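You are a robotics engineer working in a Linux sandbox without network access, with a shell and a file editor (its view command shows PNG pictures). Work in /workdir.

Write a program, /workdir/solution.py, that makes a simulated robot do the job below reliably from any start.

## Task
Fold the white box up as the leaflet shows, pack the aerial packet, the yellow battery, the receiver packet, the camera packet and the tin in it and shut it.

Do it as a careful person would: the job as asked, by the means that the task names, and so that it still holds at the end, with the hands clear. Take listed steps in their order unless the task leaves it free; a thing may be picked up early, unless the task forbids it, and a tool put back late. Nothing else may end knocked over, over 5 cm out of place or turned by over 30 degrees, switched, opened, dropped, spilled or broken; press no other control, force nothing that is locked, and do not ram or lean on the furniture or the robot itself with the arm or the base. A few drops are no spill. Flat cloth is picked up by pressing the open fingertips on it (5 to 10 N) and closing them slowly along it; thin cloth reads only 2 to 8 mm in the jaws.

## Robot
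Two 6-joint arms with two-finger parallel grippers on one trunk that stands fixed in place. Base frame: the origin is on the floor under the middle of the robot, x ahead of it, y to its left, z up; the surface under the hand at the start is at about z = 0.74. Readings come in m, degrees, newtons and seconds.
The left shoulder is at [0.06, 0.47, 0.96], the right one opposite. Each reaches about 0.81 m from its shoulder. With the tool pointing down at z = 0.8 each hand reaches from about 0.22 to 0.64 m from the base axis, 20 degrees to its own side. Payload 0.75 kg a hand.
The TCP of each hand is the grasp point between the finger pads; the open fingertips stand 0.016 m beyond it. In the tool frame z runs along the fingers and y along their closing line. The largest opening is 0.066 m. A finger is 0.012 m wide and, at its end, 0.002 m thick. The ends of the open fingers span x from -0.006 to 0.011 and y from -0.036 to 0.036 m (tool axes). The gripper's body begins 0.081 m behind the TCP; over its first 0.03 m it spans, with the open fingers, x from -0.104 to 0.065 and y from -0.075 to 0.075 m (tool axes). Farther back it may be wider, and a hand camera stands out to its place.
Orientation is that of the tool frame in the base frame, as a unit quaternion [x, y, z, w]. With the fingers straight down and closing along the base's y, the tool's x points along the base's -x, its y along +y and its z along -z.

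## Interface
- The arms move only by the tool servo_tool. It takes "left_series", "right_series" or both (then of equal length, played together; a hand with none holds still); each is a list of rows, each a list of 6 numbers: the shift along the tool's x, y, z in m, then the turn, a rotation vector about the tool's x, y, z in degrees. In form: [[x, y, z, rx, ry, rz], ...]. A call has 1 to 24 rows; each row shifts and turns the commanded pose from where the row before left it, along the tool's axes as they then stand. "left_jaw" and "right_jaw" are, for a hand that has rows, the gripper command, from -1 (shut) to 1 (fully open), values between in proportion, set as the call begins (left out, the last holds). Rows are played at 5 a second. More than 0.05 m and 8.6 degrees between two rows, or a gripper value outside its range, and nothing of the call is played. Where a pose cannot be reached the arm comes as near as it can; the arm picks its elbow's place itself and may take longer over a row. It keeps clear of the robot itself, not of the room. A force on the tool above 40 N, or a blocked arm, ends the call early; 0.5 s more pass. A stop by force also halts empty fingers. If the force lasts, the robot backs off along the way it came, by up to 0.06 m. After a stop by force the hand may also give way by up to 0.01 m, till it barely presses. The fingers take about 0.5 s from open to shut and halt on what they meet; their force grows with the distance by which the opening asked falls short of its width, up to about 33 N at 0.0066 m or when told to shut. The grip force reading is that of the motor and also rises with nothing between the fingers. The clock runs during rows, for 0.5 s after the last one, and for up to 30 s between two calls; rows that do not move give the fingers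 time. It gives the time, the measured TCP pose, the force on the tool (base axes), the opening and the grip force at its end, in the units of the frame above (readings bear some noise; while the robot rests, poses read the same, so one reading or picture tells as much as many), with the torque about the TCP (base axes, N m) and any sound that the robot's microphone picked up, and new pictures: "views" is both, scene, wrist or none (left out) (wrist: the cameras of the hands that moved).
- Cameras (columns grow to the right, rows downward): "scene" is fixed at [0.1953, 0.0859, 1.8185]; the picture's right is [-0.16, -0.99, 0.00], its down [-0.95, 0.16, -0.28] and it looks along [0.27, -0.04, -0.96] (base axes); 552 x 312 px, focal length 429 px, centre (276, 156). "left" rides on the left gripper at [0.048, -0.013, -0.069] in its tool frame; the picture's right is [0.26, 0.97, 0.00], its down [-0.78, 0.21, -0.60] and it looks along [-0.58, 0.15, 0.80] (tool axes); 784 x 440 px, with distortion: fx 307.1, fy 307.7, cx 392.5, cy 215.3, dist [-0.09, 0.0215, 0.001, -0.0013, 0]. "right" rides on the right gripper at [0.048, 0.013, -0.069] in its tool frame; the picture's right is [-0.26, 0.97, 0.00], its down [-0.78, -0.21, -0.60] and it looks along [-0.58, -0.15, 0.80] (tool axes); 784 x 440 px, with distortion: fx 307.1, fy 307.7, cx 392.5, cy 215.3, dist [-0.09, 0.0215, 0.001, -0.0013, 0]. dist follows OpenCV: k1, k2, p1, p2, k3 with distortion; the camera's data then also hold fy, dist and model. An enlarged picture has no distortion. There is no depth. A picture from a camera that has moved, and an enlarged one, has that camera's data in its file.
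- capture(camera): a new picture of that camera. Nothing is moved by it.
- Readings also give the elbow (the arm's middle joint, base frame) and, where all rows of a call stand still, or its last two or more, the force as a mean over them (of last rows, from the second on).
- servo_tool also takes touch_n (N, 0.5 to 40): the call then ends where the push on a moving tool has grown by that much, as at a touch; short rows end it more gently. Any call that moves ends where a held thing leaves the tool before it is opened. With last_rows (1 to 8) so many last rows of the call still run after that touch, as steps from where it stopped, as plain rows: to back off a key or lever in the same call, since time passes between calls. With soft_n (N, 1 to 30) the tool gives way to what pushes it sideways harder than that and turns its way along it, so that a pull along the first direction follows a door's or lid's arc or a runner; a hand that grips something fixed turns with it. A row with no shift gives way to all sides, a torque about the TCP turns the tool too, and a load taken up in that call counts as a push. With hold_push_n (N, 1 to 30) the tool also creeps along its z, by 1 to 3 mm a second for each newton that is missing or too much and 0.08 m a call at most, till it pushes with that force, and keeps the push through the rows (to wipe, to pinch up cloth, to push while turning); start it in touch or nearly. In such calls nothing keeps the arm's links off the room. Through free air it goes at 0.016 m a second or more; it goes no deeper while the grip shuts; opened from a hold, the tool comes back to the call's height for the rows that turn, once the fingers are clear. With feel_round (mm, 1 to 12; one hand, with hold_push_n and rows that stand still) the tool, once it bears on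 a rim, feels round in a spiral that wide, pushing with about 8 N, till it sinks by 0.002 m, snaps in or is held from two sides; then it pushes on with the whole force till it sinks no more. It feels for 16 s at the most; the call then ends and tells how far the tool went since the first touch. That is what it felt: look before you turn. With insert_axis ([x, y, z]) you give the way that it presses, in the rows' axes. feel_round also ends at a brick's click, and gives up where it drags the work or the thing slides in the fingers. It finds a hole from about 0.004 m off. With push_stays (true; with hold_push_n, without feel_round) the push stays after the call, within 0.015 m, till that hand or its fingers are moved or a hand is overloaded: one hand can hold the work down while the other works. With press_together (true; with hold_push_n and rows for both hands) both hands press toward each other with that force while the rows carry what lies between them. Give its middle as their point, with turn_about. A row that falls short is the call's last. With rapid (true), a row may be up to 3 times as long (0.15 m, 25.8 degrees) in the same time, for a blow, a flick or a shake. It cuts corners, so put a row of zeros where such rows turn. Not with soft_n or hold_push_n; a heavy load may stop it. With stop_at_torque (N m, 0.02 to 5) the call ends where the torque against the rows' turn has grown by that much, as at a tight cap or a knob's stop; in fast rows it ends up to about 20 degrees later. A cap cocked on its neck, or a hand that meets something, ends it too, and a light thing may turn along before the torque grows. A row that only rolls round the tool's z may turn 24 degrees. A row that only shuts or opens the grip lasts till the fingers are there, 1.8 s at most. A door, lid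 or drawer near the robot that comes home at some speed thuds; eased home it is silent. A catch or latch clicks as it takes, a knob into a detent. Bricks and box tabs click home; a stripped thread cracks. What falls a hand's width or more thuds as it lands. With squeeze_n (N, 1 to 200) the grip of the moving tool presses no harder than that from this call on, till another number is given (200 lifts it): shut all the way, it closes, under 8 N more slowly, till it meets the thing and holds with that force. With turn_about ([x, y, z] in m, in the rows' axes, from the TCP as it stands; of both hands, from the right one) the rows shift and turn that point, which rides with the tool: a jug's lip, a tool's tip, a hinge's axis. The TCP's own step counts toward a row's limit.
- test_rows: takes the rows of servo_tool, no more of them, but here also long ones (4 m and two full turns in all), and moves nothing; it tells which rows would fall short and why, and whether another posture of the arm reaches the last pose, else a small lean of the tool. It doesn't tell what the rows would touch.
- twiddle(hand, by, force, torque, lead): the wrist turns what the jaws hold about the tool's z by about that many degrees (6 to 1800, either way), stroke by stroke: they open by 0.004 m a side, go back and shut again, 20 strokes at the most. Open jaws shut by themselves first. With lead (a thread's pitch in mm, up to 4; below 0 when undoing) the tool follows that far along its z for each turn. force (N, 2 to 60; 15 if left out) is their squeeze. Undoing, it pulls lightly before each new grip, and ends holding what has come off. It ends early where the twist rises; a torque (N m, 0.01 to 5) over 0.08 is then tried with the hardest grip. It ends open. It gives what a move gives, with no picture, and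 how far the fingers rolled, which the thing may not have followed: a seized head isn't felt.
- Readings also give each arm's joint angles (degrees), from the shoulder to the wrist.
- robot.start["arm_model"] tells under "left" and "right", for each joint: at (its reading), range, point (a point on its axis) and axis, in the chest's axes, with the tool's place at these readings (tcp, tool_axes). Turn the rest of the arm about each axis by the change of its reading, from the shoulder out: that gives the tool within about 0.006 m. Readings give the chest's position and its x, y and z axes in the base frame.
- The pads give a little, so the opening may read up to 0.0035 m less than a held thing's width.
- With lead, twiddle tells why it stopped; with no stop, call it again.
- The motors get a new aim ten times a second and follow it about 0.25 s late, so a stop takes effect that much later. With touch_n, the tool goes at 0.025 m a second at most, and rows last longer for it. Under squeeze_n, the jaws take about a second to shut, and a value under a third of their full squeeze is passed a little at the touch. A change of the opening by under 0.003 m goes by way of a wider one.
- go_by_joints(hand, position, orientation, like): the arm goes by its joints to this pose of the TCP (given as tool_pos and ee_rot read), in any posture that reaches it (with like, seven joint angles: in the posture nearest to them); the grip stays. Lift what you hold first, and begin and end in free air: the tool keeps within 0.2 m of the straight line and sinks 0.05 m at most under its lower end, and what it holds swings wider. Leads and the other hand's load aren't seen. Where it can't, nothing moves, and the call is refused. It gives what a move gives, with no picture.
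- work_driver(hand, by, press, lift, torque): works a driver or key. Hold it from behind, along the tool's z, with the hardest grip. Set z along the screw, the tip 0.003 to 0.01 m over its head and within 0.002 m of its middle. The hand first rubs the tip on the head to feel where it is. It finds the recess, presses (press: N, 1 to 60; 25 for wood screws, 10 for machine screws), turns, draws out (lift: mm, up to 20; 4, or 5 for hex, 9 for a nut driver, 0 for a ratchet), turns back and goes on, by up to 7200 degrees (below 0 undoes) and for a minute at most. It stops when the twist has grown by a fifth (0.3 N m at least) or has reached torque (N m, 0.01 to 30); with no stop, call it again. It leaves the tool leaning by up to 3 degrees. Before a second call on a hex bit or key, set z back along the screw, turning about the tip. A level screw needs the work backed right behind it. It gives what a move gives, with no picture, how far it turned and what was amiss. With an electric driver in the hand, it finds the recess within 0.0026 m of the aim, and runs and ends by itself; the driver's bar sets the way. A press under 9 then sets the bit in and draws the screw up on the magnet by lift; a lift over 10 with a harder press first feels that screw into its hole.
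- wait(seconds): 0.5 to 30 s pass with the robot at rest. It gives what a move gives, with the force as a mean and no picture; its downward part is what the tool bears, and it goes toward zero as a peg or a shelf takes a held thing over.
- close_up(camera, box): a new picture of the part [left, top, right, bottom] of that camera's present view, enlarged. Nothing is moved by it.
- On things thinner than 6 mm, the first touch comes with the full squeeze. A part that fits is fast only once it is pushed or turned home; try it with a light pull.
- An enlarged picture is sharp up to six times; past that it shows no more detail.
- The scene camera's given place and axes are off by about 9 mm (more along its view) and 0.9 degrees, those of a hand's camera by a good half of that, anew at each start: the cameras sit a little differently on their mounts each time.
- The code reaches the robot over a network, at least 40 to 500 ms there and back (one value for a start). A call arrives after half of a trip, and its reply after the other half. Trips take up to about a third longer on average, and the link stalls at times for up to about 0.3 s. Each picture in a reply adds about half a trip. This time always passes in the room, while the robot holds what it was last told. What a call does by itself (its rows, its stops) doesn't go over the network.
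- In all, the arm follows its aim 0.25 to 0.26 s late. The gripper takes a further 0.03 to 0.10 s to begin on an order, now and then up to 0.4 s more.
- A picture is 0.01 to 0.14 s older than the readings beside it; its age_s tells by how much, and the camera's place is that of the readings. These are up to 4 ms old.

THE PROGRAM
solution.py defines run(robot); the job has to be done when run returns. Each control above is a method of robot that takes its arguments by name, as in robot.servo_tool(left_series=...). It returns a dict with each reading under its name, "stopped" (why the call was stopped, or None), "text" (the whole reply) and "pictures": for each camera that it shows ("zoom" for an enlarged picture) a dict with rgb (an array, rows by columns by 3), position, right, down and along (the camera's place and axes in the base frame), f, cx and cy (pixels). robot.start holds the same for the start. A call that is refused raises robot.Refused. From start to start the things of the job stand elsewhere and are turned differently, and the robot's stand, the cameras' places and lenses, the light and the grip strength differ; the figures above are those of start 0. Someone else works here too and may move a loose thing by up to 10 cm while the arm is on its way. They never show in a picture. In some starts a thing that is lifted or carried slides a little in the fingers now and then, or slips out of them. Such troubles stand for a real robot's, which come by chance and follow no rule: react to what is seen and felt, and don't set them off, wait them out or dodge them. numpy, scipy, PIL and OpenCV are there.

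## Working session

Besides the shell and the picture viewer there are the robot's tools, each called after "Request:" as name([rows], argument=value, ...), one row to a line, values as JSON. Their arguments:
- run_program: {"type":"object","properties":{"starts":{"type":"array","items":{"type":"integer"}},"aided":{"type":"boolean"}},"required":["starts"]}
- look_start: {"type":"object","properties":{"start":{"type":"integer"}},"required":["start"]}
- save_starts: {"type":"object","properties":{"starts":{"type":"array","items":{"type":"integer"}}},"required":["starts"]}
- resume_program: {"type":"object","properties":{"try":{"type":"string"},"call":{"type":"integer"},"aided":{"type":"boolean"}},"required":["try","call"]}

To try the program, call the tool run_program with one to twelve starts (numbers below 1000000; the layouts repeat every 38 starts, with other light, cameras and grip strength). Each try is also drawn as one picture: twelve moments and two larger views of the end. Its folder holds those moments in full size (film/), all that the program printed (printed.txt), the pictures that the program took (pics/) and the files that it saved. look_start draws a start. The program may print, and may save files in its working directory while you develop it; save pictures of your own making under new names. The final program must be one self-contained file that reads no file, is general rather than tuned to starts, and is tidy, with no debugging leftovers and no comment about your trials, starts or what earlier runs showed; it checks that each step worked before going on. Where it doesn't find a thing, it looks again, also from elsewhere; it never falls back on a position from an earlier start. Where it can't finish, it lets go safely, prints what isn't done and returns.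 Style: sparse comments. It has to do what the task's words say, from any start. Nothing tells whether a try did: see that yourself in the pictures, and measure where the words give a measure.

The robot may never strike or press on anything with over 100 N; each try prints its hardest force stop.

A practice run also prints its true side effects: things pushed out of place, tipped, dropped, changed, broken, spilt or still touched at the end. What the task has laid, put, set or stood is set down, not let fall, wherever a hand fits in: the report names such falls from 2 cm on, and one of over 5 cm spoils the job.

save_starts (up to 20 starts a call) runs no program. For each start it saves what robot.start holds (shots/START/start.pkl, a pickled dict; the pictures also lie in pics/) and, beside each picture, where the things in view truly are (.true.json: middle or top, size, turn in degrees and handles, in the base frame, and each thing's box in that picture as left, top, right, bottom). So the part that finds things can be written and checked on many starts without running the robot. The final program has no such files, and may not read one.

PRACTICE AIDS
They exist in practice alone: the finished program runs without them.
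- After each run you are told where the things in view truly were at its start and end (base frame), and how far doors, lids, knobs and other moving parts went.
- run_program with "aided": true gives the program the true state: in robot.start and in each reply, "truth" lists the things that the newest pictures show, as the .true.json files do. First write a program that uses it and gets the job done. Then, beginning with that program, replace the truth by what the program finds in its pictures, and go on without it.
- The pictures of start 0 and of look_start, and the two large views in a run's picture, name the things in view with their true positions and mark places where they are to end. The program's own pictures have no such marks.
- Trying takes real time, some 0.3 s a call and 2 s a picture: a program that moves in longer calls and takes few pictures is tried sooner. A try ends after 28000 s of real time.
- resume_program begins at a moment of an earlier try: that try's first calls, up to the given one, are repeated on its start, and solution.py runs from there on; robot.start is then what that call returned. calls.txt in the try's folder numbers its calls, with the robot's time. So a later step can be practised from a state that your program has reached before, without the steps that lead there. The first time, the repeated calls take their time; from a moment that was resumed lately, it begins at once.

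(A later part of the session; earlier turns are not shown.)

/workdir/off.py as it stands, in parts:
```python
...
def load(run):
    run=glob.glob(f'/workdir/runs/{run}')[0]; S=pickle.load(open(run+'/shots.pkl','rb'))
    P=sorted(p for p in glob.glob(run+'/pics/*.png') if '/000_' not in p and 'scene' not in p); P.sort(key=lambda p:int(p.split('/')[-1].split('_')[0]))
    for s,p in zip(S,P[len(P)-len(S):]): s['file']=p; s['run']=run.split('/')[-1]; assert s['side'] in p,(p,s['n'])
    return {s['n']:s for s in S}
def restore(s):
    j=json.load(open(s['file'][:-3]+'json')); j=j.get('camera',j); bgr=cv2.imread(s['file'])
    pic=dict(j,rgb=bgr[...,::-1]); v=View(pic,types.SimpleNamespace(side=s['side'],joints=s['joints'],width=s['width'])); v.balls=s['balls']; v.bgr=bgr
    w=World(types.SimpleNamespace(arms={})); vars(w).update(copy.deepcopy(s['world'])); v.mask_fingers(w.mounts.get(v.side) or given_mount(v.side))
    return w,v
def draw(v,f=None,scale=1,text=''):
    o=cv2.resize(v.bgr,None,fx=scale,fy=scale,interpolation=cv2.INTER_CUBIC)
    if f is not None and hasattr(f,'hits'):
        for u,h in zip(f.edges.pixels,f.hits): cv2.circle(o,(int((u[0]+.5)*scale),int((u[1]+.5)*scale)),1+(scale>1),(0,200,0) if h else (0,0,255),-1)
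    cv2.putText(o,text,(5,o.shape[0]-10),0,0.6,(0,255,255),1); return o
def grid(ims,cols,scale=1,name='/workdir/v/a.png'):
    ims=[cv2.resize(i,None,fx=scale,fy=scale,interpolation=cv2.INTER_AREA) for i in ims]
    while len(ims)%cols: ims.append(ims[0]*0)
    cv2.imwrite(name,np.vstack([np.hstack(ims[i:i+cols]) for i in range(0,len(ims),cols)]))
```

```bash
cd /workdir && p(){ awk -v a=$2 -v b=$3 '$1>=a && $1<=b' runs/069_start$1/log.txt | cut -c1-${4:-190}; echo ----; }; p 86 500 545; p 100 628 700
```

```text
 501 shot l fold_wing/fold/look true NS=89 NBE=89 FS=89 FBE=86 FW=94
 501   accept 0.41 47 place [404.2 -67.2   0.5] err [-5.8 -5.2 -0.5] NW=9(0)
 502     l [-109 241 11] w66 F[0 -0 4] raw3 | r [-2 199 5] w0 F[6 9 24] raw26 NS=89 NBE=89 FS=89 FBE=86 FW=94
 503     l [-109 240 10] w66 F[-1 3 2] raw4 | r [-2 199 5] w0 F[6 8 25] raw26 NS=89 NBE=89 FS=89 FBE=86 FW=94
 504     l [-111 239 7] w66 F[-1 0 2] raw2 | r [-2 200 6] w0 F[5 8 22] raw24 NS=89 NBE=89 FS=89 FBE=86 FW=94
 505     l [-105 238 5] w66 F[-15 5 7] raw17 | r [-1 199 5] w0 F[12 11 20] raw26 NS=89 NBE=89 FS=89 FBE=86 FW=94
 506     l [-104 239 5] w66 F[-13 2 -2] raw12 | r [-1 198 5] w0 F[10 7 27] raw30 NS=89 NBE=89 FS=89 FBE=86 FW=94
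 507     l [-104 238 6] w66 F[-11 -2 -3] raw11 | r [-2 198 6] w0 F[9 7 24] raw27 NS=89 NBE=89 FS=89 FBE=86 FW=94
 508     l [-104 238 7] w66 F[-9 -2 -6] raw11 | r [-1 198 6] w0 F[9 7 24] raw28 NS=89 NBE=89 NW=2 FS=89 FBE=86 FW=94
 509     l [-103 238 10] w66 F[-9 -1 -6] raw11 | r [-1 197 5] w0 F[9 5 27] raw30 NS=89 NBE=89 NW=6 FS=89 FBE=86 FW=94
 510     l [-104 239 13] w66 F[-7 -1 -6] raw9 | r [-1 197 5] w0 F[8 4 28] raw30 NS=89 NBE=89 NW=11 FS=89 FBE=86 FW=94
 511     l [-103 238 14] w66 F[-12 -0 -6] raw14 | r [-2 198 5] w0 F[15 10 25] raw32 NS=89 NBE=89 NW=12 FS=89 FBE=86 FW=94
 512     l [-103 238 15] w66 F[-12 0 -7] raw14 | r [-1 198 6] w0 F[16 12 26] raw34 NS=89 NBE=89 NW=14 FS=89 FBE=86 FW=94
 513     l [-102 238 18] w66 F[-12 -1 -7] raw14 | r [-2 197 5] w0 F[14 10 24] raw31 NS=89 NBE=89 NW=18 FS=89 FBE=86 FW=94
 514     l [-101 238 20] w66 F[-14 1 -4] raw15 | r [-2 197 5] w0 F[15 12 25] raw32 NS=89 NBE=89 NW=21 FS=89 FBE=86 FW=94
 514 pry near wing (10, 20) True turned 20 push 10 give 3 NS=89 NBE=89 NW=21 FS=89 FBE=86 FW=94
 515     l [-60 244 15] w66 F[-27 7 9] raw27 | r [31 177 5] w0 F[18 -4 25] raw32 NS=89 NBE=89 NW=3 FS=89 FBE=86 FW=94
 517     l [-96 240 113] w66 F[1 1 -3] raw3 | r [30 177 5] w0 F[13 -4 27] raw32 NS=89 NBE=89 NW=13 FS=89 FBE=86 FW=94
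 520 shot l survey/<genexpr>/top_view true NS=89 NBE=89 NW=13 FS=89 FBE=86 FW=94
 520   TRACK FAILED
 523 shot l survey/<genexpr>/top_view true NS=89 NBE=89 NW=13 FS=89 FBE=86 FW=94
 523   TRACK FAILED
 525 !! stopped in row 3 (right hand): the force on the tool passed its limit at 40 N (the readings are from
 525 Trying again: stopped in row 3 (right hand): the force on the tool passed its limit at 40 N (the readings are from after the stop); the commanded pose is now the measured one
 528 REFUSED go_by_joints it found no way there; nothing moved
 531 shot l attempt/survey/top_view true NS=89 NBE=89 NW=13 FS=89 FBE=86 FW=94
 531   accept 0.53 141 place [387.9 -80.5 -12.4] err [-5.1 -2.5 -0.4] NW=18(13)
 531 survey NW=18(13) <<<
 531 slide [387.9 -80.5 -12.4] -> [398. -67.   0.]
 532 REFUSED go_by_joints it found no way there; nothing moved
 536     l [-56 302 99] w0 F[-3 1 -0] raw4 NS=89 NBE=89 NW=13 FS=89 FBE=86 FW=94
 538     r [-1 -16 96] w0 F[4 5 -3] raw6 front=90 rim=80 inner=99 NS=89 NFE=90 NBE=89 FS=89 FBE=86
 539     l [-56 304 9] w0 F[-1 -0 0] raw1 | r [0 -15 15] w0 F[-0 -0 1] raw1 front=90 rim=80 inner=99 NS=89 NFE=90 NW=13 FS=89
 540     l [-57 301 4] w0 F[-3 2 2] raw4 | r [0 -17 4] w0 F[-3 -7 11] raw13 front=90 rim=80 inner=99 NS=89 NFE=90 NW=13 FS=89
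 541     l [-57 303 4] w0 F[5 -2 2] raw6 | r [-1 -17 4] w0 F[-5 -6 12] raw15 front=90 rim=80 inner=99 NS=89 NFE=90 NW=13 FS=89
 542     l [-58 305 4] w0 F[6 -1 6] raw9 | r [-1 -16 4] w0 F[-6 -6 12] raw16 front=90 rim=80 inner=99 NS=89 NFE=90 NW=13 FS=89
 543     l [-57 305 3] w0 F[6 -0 7] raw10 | r [-2 -17 4] w0 F[-3 -6 11] raw12 front=90 rim=80 inner=99 NS=89 NFE=90 NW=13 FS=89
 544     l [-57 306 4] w0 F[6 -1 6] raw8 | r [-2 -17 4] w0 F[-7 -6 13] raw16 front=90 rim=80 inner=99 NS=89 NFE=90 NW=13 FS=89
 545     l [-56 300 101] w0 F[-1 0 -3] raw3 | r [2 -15 98] w0 F[-0 -0 -4] raw4 front=90 rim=80 inner=99 NS=89 NFE=90 NW=13 FS=89 FBE=86
----
 628     l [-3 199 7] w0 F[-1 -1 26] raw26 | r [-95 240 111] w66 F[-1 0 -4] raw4 inner=98 NS=89 NBE=88 FS=89 FBE=87 FW=94
 633 shot r survey/<genexpr>/top_view true inner=98 NS=89 NBE=88 FS=89 FBE=87 FW=94
 633   accept 0.68 84 place [411.9  67.2  -1.9] err [ 2.9 -2.8  0.1] NW=38(0)
 633 survey NW=38(0) <<<
 634     l [-4 200 7] w0 F[0 1 26] raw27 inner=98 NS=89 NBE=88 FS=89 FBE=87 FW=94
 634 hold l [-4 200 7] down 23 [0 1 26]
 638     l [-4 200 8] w0 F[-1 0 26] raw26 | r [-111 240 61] w66 F[0 -1 2] raw3 inner=98 NS=89 NBE=88 FS=89 FBE=87 FW=94
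 640 shot r fold_wing/fold/look true inner=98 NS=89 NBE=88 FS=89 FBE=87 FW=94
 640   accept 0.35 46 place [411.9  68.3  -2. ] err [ 2.9 -1.7  0. ] NW=34(0)
 641     l [-3 201 8] w0 F[-0 -0 27] raw27 | r [-104 242 31] w66 F[-3 4 2] raw5 inner=98 NS=89 NBE=88 FS=89 FBE=87 FW=94
 642     l [-3 201 8] w0 F[-1 0 28] raw28 | r [-104 241 29] w66 F[-2 3 2] raw4 inner=98 NS=89 NBE=88 FS=89 FBE=87 FW=94
 643     l [-3 201 8] w0 F[-1 0 27] raw27 | r [-103 240 27] w66 F[-2 4 2] raw5 inner=98 NS=89 NBE=88 FS=89 FBE=87 FW=94
 644     l [-3 201 8] w0 F[-0 -1 26] raw27 | r [-103 240 26] w66 F[-3 3 1] raw4 inner=98 NS=89 NBE=88 FS=89 FBE=87 FW=94
 645     l [-3 201 8] w0 F[5 1 26] raw27 | r [-95 244 21] w66 F[-2 2 2] raw3 inner=98 NS=89 NBE=88 FS=89 FBE=87 FW=94
 646     l [-3 201 8] w0 F[4 0 26] raw27 | r [-90 242 24] w66 F[-1 1 -2] raw3 inner=98 NS=89 NBE=88 FS=89 FBE=87 FW=94
 646 pry near wing (10, np.float64(39.37137725955592)) False turned 0 push 8 give 0 inner=98 NS=89 NBE=88 FS=89 FBE=87 FW=94
 647     l [-3 201 7] w0 F[-1 1 29] raw29 | r [-112 242 33] w66 F[-0 -1 -4] raw4 inner=98 NS=89 NBE=88 FS=89 FBE=87 FW=94
 649 shot r fold_wing/fold/look true inner=98 NS=89 NBE=88 FS=89 FBE=87 FW=94
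 649   TRACK FAILED
 649 Trying again: the box is not where it was
 657 shot r survey/<genexpr>/top_view true front=90 rim=82 inner=98 NFE=90 NBE=88 FW=94
 657   accept 0.52 137 place [410.9  68.   -1.8] err [ 1.9 -2.   0.2] NW=-0(0)
 657 survey NW=-0(0) 
 660     l [-2 198 8] w0 F[-4 -6 2] raw7 inner=98 NS=89 NBE=88 FS=89 FBE=87 FW=94
 661     l [-1 199 7] w0 F[-2 -4 16] raw17 inner=98 NS=89 NBE=88 FS=89 FBE=87 FW=94
 662     l [-1 199 7] w0 F[0 -2 20] raw20 inner=98 NS=89 NBE=88 FS=89 FBE=87 FW=94
 663     l [-1 199 7] w0 F[3 1 23] raw24 inner=98 NS=89 NBE=88 FS=89 FBE=87 FW=94
 663 hold l [-1 199 7] down 20 [3 1 23]
 665     l [-1 199 7] w0 F[2 2 21] raw22 | r [-111 240 36] w66 F[1 -0 2] raw3 inner=98 NS=89 NBE=88 FS=89 FBE=87 FW=94
 667 shot r fold_wing/fold/look true inner=98 NS=89 NBE=88 FS=89 FBE=87 FW=94
 667   accept 0.45 53 place [411.3  68.1  -1.9] err [ 2.3 -1.9  0.1] NW=3(0)
 668     l [-1 199 8] w0 F[2 2 23] raw24 | r [-108 241 10] w66 F[-0 -1 2] raw3 inner=98 NS=89 NBE=88 FS=89 FBE=87 FW=94
 669     l [-1 199 6] w0 F[2 2 24] raw24 | r [-107 240 9] w66 F[-1 3 2] raw3 inner=98 NS=89 NBE=88 FS=89 FBE=87 FW=94
 670     l [-1 199 6] w0 F[1 2 24] raw24 | r [-108 239 8] w66 F[-1 3 2] raw4 inner=98 NS=89 NBE=88 FS=89 FBE=87 FW=94
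 671     l [-1 199 6] w0 F[1 2 24] raw24 | r [-109 239 7] w66 F[-3 4 5] raw6 inner=98 NS=89 NBE=88 FS=89 FBE=87 FW=94
 672     l [-1 199 7] w0 F[2 3 23] raw23 | r [-109 238 7] w66 F[-3 4 15] raw13 inner=98 NS=89 NBE=88 FS=89 FBE=87 FW=94
 673     l [-1 198 6] w0 F[10 5 23] raw26 | r [-104 240 7] w66 F[-17 5 12] raw19 inner=98 NS=89 NBE=88 FS=89 FBE=87 FW=94
 674     l [-1 198 6] w0 F[9 2 25] raw27 | r [-104 239 7] w66 F[-12 3 -0] raw12 inner=98 NS=89 NBE=88 NW=1 FS=89 FBE=87 FW=94
 675     l [-1 199 6] w0 F[8 4 24] raw27 | r [-104 239 7] w66 F[-8 -2 -3] raw9 inner=98 NS=89 NBE=88 NW=1 FS=89 FBE=87 FW=94
 676     l [-1 199 8] w0 F[9 6 24] raw27 | r [-104 240 8] w66 F[-8 -4 -6] raw11 inner=98 NS=89 NBE=88 NW=3 FS=89 FBE=87 FW=94
 677     l [-1 199 7] w0 F[9 4 25] raw27 | r [-104 240 9] w66 F[-13 -1 -5] raw14 inner=98 NS=89 NBE=88 NW=4 FS=89 FBE=87 FW=94
 678     l [-1 199 8] w0 F[10 5 24] raw27 | r [-103 240 12] w66 F[-9 0 -6] raw11 inner=98 NS=89 NBE=88 NW=9 FS=89 FBE=87 FW=94
 679     l [-1 199 8] w0 F[9 3 22] raw26 | r [-103 239 14] w66 F[-11 -1 -7] raw13 inner=98 NS=89 NBE=88 NW=11 FS=89 FBE=87 FW=94
 680     l [-0 198 8] w0 F[9 2 23] raw26 | r [-102 240 16] w66 F[-11 -1 -7] raw13 inner=98 NS=89 NBE=88 NW=14 FS=89 FBE=87 FW=94
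 681     l [-1 199 8] w0 F[11 6 25] raw29 | r [-103 240 16] w66 F[-12 -1 -7] raw14 inner=98 NS=89 NBE=88 NW=16 FS=89 FBE=87 FW=94
 682     l [-1 198 7] w0 F[11 6 25] raw28 | r [-101 240 20] w66 F[-12 -1 -6] raw14 inner=98 NS=89 NBE=88 NW=20 FS=89 FBE=87 FW=94
 683     l [-1 198 7] w0 F[11 4 24] raw27 | r [-100 240 22] w66 F[-13 1 -4] raw14 inner=98 NS=89 NBE=88 NW=24 FS=89 FBE=87 FW=94
 683 pry near wing (10, 20) True turned 23 push 10 give 3 inner=98 NS=89 NBE=88 NW=24 FS=89 FBE=87 FW=94
 684 !! stopped in row 15 (right hand): the force on the tool passed its limit at 52 N (the readings are fro
 684 Trying again: stopped in row 15 (right hand): the force on the tool passed its limit at 52 N (the readings are from after the stop); the commanded pose is now the measured one
 692 shot r survey/<genexpr>/top_view true front=90 rim=82 inner=98 NFE=90 NBE=88 NW=24 FW=94
 692   accept 0.51 137 place [410.1  75.6   2.8] err [ 2.1 -2.4 -0.2] NW=2(24)
 692 survey NW=2(24) <<<
 695     l [-1 197 7] w0 F[-5 -6 2] raw8 inner=98 NS=89 NBE=88 NW=24 FS=89 FBE=87 FW=94
 696     l [-0 200 8] w0 F[-2 -6 19] raw19 inner=98 NS=89 NBE=88 NW=24 FS=89 FBE=87 FW=94
 697     l [-1 200 8] w0 F[1 -4 19] raw20 inner=98 NS=89 NBE=88 NW=24 FS=89 FBE=87 FW=94
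 698     l [0 199 8] w0 F[2 2 22] raw23 inner=98 NS=89 NBE=88 NW=24 FS=89 FBE=87 FW=94
 698 hold l [0 199 8] down 19 [2 2 22]
 700     l [0 199 8] w0 F[2 3 21] raw22 | r [-110 241 38] w66 F[1 -1 1] raw2 inner=98 NS=89 NBE=88 NW=24 FS=89 FBE=87 FW=94
----
```

```bash
cd /workdir && for f in runs/069_start*/log.txt runs/066_start*/log.txt; do awk -v f=${f:5:12} '/pry near wing.*True/{p=$0; q=prev; getline; if ($0 ~ /F\[/ || $0 ~ /!!/) { split(p,a," "); print f, substr(q,6,75), "|| push",a[11],"give",a[13], "=>", substr($0,6,80), ($0 ~ /NW=/ ? substr($0,index($0,"NW="),6) : "")} } {prev=$0}' $f; done | grep -v "=>.*\[-1[0-4][0-9] " | sed 's/ w66//g; s/ w0//g; s/  */ /g' | cut -c1-220
```

```text
069_start100 l [-2 199 8] F[5 5 25] raw26 | r [-89 238 28] F[-1 -1 -4] raw4 i || push 7 give 2 => l [-3 199 7] F[8 6 27] raw29 | r [-38 242 30] F[1 0 2] raw2 inner=98 
069_start100 l [-1 198 7] F[11 4 24] raw27 | r [-100 240 22] F[-13 1 -4] raw1 || push 10 give 3 => !! stopped in row 15 (right hand): the force on the tool passed its limit at 52 
069_start100 l [-1 198 8] F[13 3 21] raw26 | r [-90 243 25] F[-8 -0 -1] raw8 || push 16 give 0 => l [-1 198 7] F[5 -0 26] raw27 | r [-42 241 23] F[-3 -1 4] raw6 inner= NW=169
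069_start102 l [-100 238 21] F[-12 -2 -4] raw13 | r [2 196 5] F[6 1 26] raw27 || push 8 give 1 => l [-41 239 29] F[-3 -0 2] raw5 | r [2 197 7] F[7 1 25] raw26 NS=89 NB NW=158
069_start106 l [-3 196 6] F[8 4 23] raw25 | r [-100 239 21] F[-12 -0 -4] raw1 || push 9 give 2 => l [-3 196 6] F[4 -2 25] raw25 | r [-42 239 29] F[-2 -1 2] raw5 NS=89 NW=159
069_start107 l [-99 239 21] F[-11 -1 -5] raw12 | r [-2 197 6] F[11 7 22] raw2 || push 11 give 1 => l [-42 239 29] F[-2 -3 2] raw6 | r [-3 196 5] F[7 2 26] raw28 NS=89 N NW=155
069_start108 l [-100 240 22] F[-12 1 -5] raw13 | r [-5 200 6] F[6 3 22] raw23 || push 8 give 2 => l [-39 243 29] F[1 -1 -0] raw2 | r [-5 200 6] F[5 3 23] raw24 rim=79 NW=7 F
069_start108 l [-99 240 21] F[-12 -4 -3] raw13 | r [-5 200 7] F[10 8 24] raw2 || push 10 give 1 => l [-40 240 27] F[-3 -2 2] raw6 | r [-6 199 6] F[9 8 24] raw27 rim=79 NW=161
069_start76/ l [-101 238 21] F[-11 -1 -5] raw12 | r [-1 194 6] F[6 -1 26] raw || push 9 give 2 => l [-41 240 29] F[-5 -1 3] raw6 | r [-1 194 5] F[8 3 28] raw30 NS=89 N NW=157
069_start79/ l [-99 240 22] F[-13 0 -4] raw14 | r [-5 196 6] F[6 -1 23] raw24 || push 10 give 3 => l [-39 238 32] F[-1 -2 4] raw6 | r [1 192 5] F[5 -3 25] raw26 NS=89 N NW=146
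069_start82/ l [-100 241 20] F[-10 -0 -5] raw11 | r [-2 195 5] F[13 6 25] raw || push 10 give 2 => l [-43 241 30] F[-3 -2 3] raw6 | r [-2 196 5] F[8 3 24] raw27 inner=9 NW=154
069_start83/ l [-99 239 22] F[-12 -0 -6] raw14 | r [-3 196 6] F[10 5 24] raw2 || push 10 give 3 => l [-57 241 19] F[-26 5 8] raw27 | r [30 175 7] F[16 -6 24] raw30 inne NW=7 F
069_start83/ l [-99 241 22] F[-14 -1 0] raw14 | r [-3 198 6] F[10 7 24] raw27 || push 9 give -0 => l [-40 240 28] F[-4 -1 2] raw5 | r [-3 198 7] F[9 5 25] raw27 inner=9 NW=160
069_start85/ l [-99 239 22] F[-11 0 -5] raw12 | r [-4 195 6] F[12 10 23] raw2 || push 10 give 2 => l [-42 241 29] F[-3 -2 3] raw7 | r [-3 195 7] F[8 6 25] raw28 NS=89 N NW=155
069_start86/ l [-101 238 20] F[-14 1 -4] raw15 | r [-2 197 5] F[15 12 25] raw || push 10 give 3 => l [-60 244 15] F[-27 7 9] raw27 | r [31 177 5] F[18 -4 25] raw32 NS=8 NW=3 F
069_start86/ l [-98 241 18] F[-13 0 0] raw12 | r [-3 199 5] F[10 7 22] raw26 || push 10 give -1 => l [-42 240 24] F[-4 -1 4] raw7 | r [-4 199 6] F[10 9 22] raw26 NS=89 NW=166
069_start87/ l [-100 239 22] F[-13 1 -3] raw14 | r [-4 197 5] F[9 2 25] raw27 || push 9 give 1 => l [-41 239 28] F[-5 0 4] raw7 | r [-4 197 5] F[5 -3 24] raw25 NS=89 N NW=158
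066_start39/ l [-100 240 22] F[-12 2 -4] raw13 | r [1 195 5] F[9 5 26] raw28 || push 10 give 3 => l [-42 239 28] F[-3 -1 2] raw5 | r [1 195 4] F[9 4 26] raw28 NS=89 NB NW=161
066_start43/ l [-99 239 21] F[-13 -0 -4] raw14 | r [-3 198 7] F[11 9 22] raw2 || push 11 give 1 => l [-41 239 31] F[-3 -0 3] raw6 | r [-4 198 7] F[7 4 23] raw26 NS=89 N NW=153
066_start46/ l [-99 239 22] F[-12 -0 -3] raw13 | r [1 195 6] F[10 5 24] raw26 || push 10 give 1 => l [-42 239 30] F[-4 -1 2] raw5 | r [1 196 6] F[7 4 27] raw29 NS=89 NB NW=157
066_start50/ l [-100 240 21] F[-17 -1 -4] raw17 | r [-7 194 6] F[13 7 27] raw || push 12 give 1 => l [-41 241 29] F[-0 -0 3] raw2 | r [-7 194 6] F[10 7 28] raw31 NS=89 NW=5 F
066_start50/ l [-100 240 20] F[-10 -2 -7] raw12 | r [-6 194 6] F[6 -1 23] raw || push 10 give 2 => l [-41 240 29] F[-3 -2 3] raw6 | r [-6 194 7] F[4 -2 25] raw27 NS=89 NW=158
066_start51/ l [-101 239 21] F[-14 0 -4] raw14 | r [-1 198 6] F[10 5 23] raw2 || push 9 give 3 => l [-43 241 29] F[-4 -0 4] raw7 | r [1 197 6] F[8 2 27] raw27 inner=99 NW=154
066_start58/ l [-100 238 21] F[-14 1 -5] raw15 | r [-5 197 5] F[6 3 23] raw26 || push 9 give 3 => l [-58 240 19] F[-26 6 7] raw28 | r [29 176 5] F[16 -6 25] raw31 NS=8 NW=7 F
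066_start58/ l [-100 239 21] F[-11 -2 -2] raw11 | r [-4 197 5] F[10 7 26] raw || push 9 give -0 => l [-40 238 28] F[-3 -2 2] raw5 | r [-4 197 5] F[11 9 27] raw32 NS=89 NW=158
066_start62/ l [-2 198 8] F[13 9 24] raw29 | r [-100 240 20] F[-14 0 -3] raw1 || push 9 give 2 => l [-3 198 7] F[10 6 25] raw28 | r [-40 240 31] F[-3 -1 2] raw6 NS=89 NW=154
066_start64/ l [-99 239 21] F[-11 -1 -3] raw12 | r [1 196 6] F[9 4 22] raw24 || push 10 give 1 => l [-41 240 29] F[-3 0 3] raw5 | r [0 196 6] F[8 4 26] raw27 NS=89 NBE NW=156
066_start66/ l [-100 240 21] F[-2 0 -5] raw6 | r [-0 198 7] F[12 7 26] raw31 || push 8 give 3 => l [-38 244 28] F[-0 -0 2] raw2 | r [-1 198 7] F[10 7 25] raw29 NS=89 NW=4 F
066_start66/ l [-100 239 21] F[-12 0 -4] raw13 | r [-1 198 6] F[12 7 25] raw3 || push 10 give 2 => l [-41 240 27] F[-3 0 2] raw5 | r [-1 197 7] F[7 3 25] raw29 NS=89 NB NW=159
066_start69/ l [-101 239 21] F[-11 1 -5] raw13 | r [-1 197 7] F[8 1 24] raw26 || push 8 give 3 => l [-42 241 30] F[-4 -1 1] raw6 | r [-1 197 6] F[8 0 24] raw26 NS=89 N NW=156
066_start70/ l [-99 239 22] F[-11 0 -5] raw13 | r [-2 197 6] F[5 1 24] raw25 || push 9 give 2 => l [-39 239 31] F[-2 -2 3] raw6 | r [-2 198 6] F[4 1 25] raw26 inner=9 NW=154
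066_start71/ l [-99 239 23] F[-12 1 -4] raw13 | r [-1 195 5] F[9 5 21] raw25 || push 9 give 3 => l [-42 240 28] F[-3 -1 1] raw5 | r [-2 195 5] F[6 1 27] raw28 NS=89 N NW=158
```

```bash
cd /workdir && python3 - <<'E'
from off import *
S=load('069_start83'); T=load('069_start100')
ims=[]
for s in (S[max(n for n in S if n<512)],S[521],T[667],T[692]):
    w,v=restore(s); ims.append(draw(v,None,1,f"{s['run']} {s['n']}"))
grid(ims,2)
E
```

```text
(no output)
```

View /workdir/v/a.png

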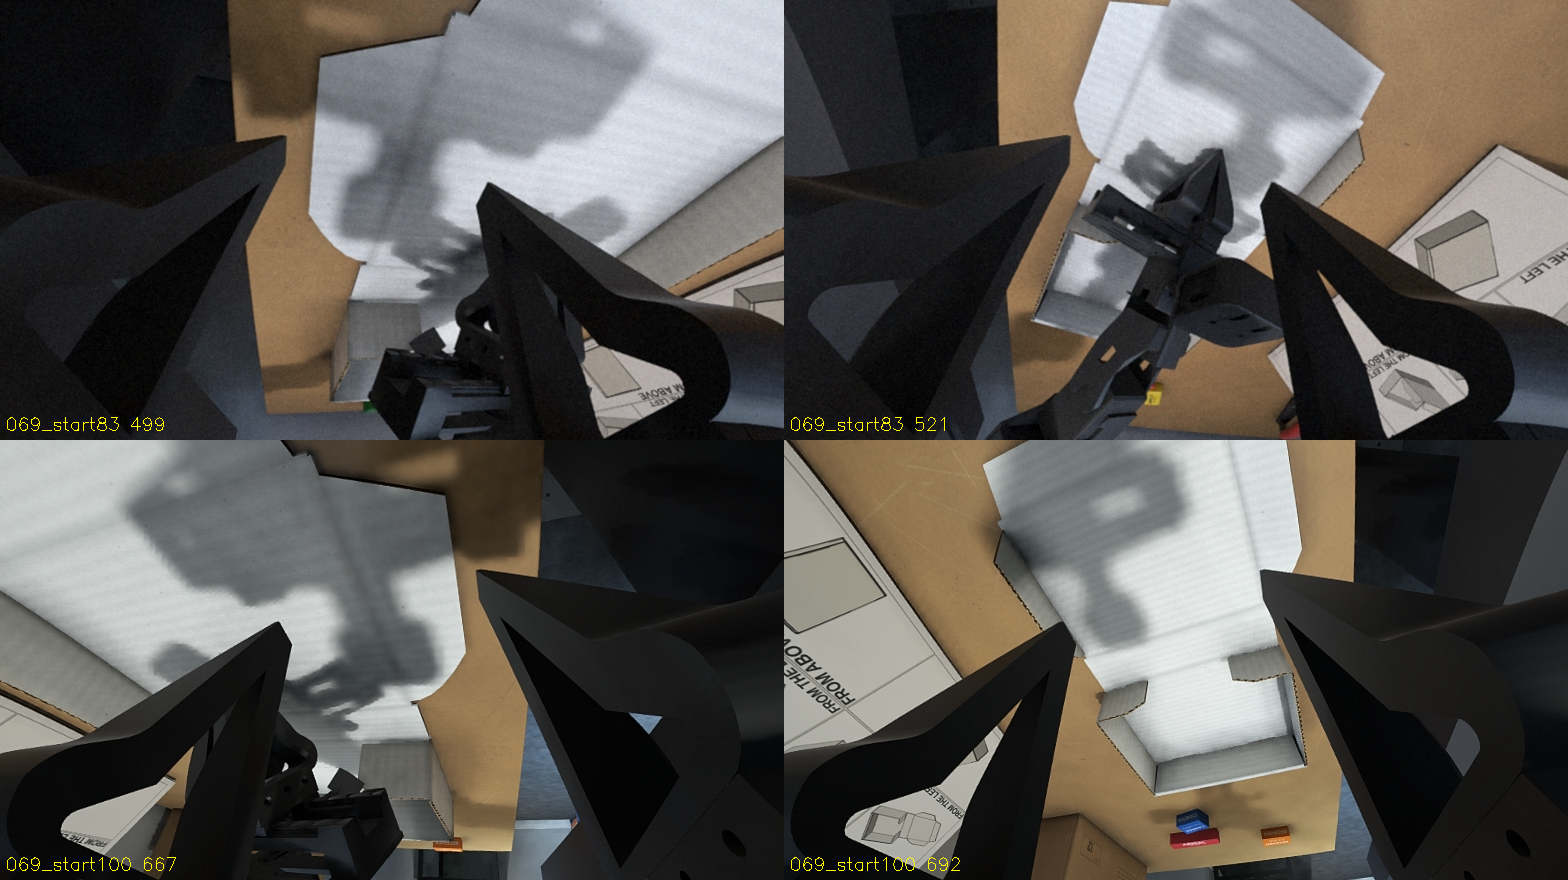

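```bash
cd /workdir; ls; wc -l core.py box.py eye.py hand.py fold.py pack.py main.py; cat cfg.py
```

```text
__pycache__
box.py
cal
calls_hash.py
cfg.py
ck
core.py
cs.py
dev.py
ed.py
extra.json
eye.py
fold.py
go.sh
hand.py
lg.sh
main.py
mk.sh
mock.py
mont.py
off.py
old
pack.py
pics
pr.py
pr.sh
rl.py
runs
sd.py
shots
solution.py
start0
t10.py
t11.py
t12.py
t13.py
t14.py
t15.py
t16.py
t17.py
t18.py
t19.py
t20.py
t21.py
t22.py
t23.py
t24.py
t25.py
t26.py
t3.py
t4.py
t5.py
t6.py
t7.py
t8.py
t9.py
v
   403 core.py
    52 box.py
   622 eye.py
   351 hand.py
   408 fold.py
   311 pack.py
   116 main.py
  2263 total
CFG.update(stop=None,true_angles=False)
```

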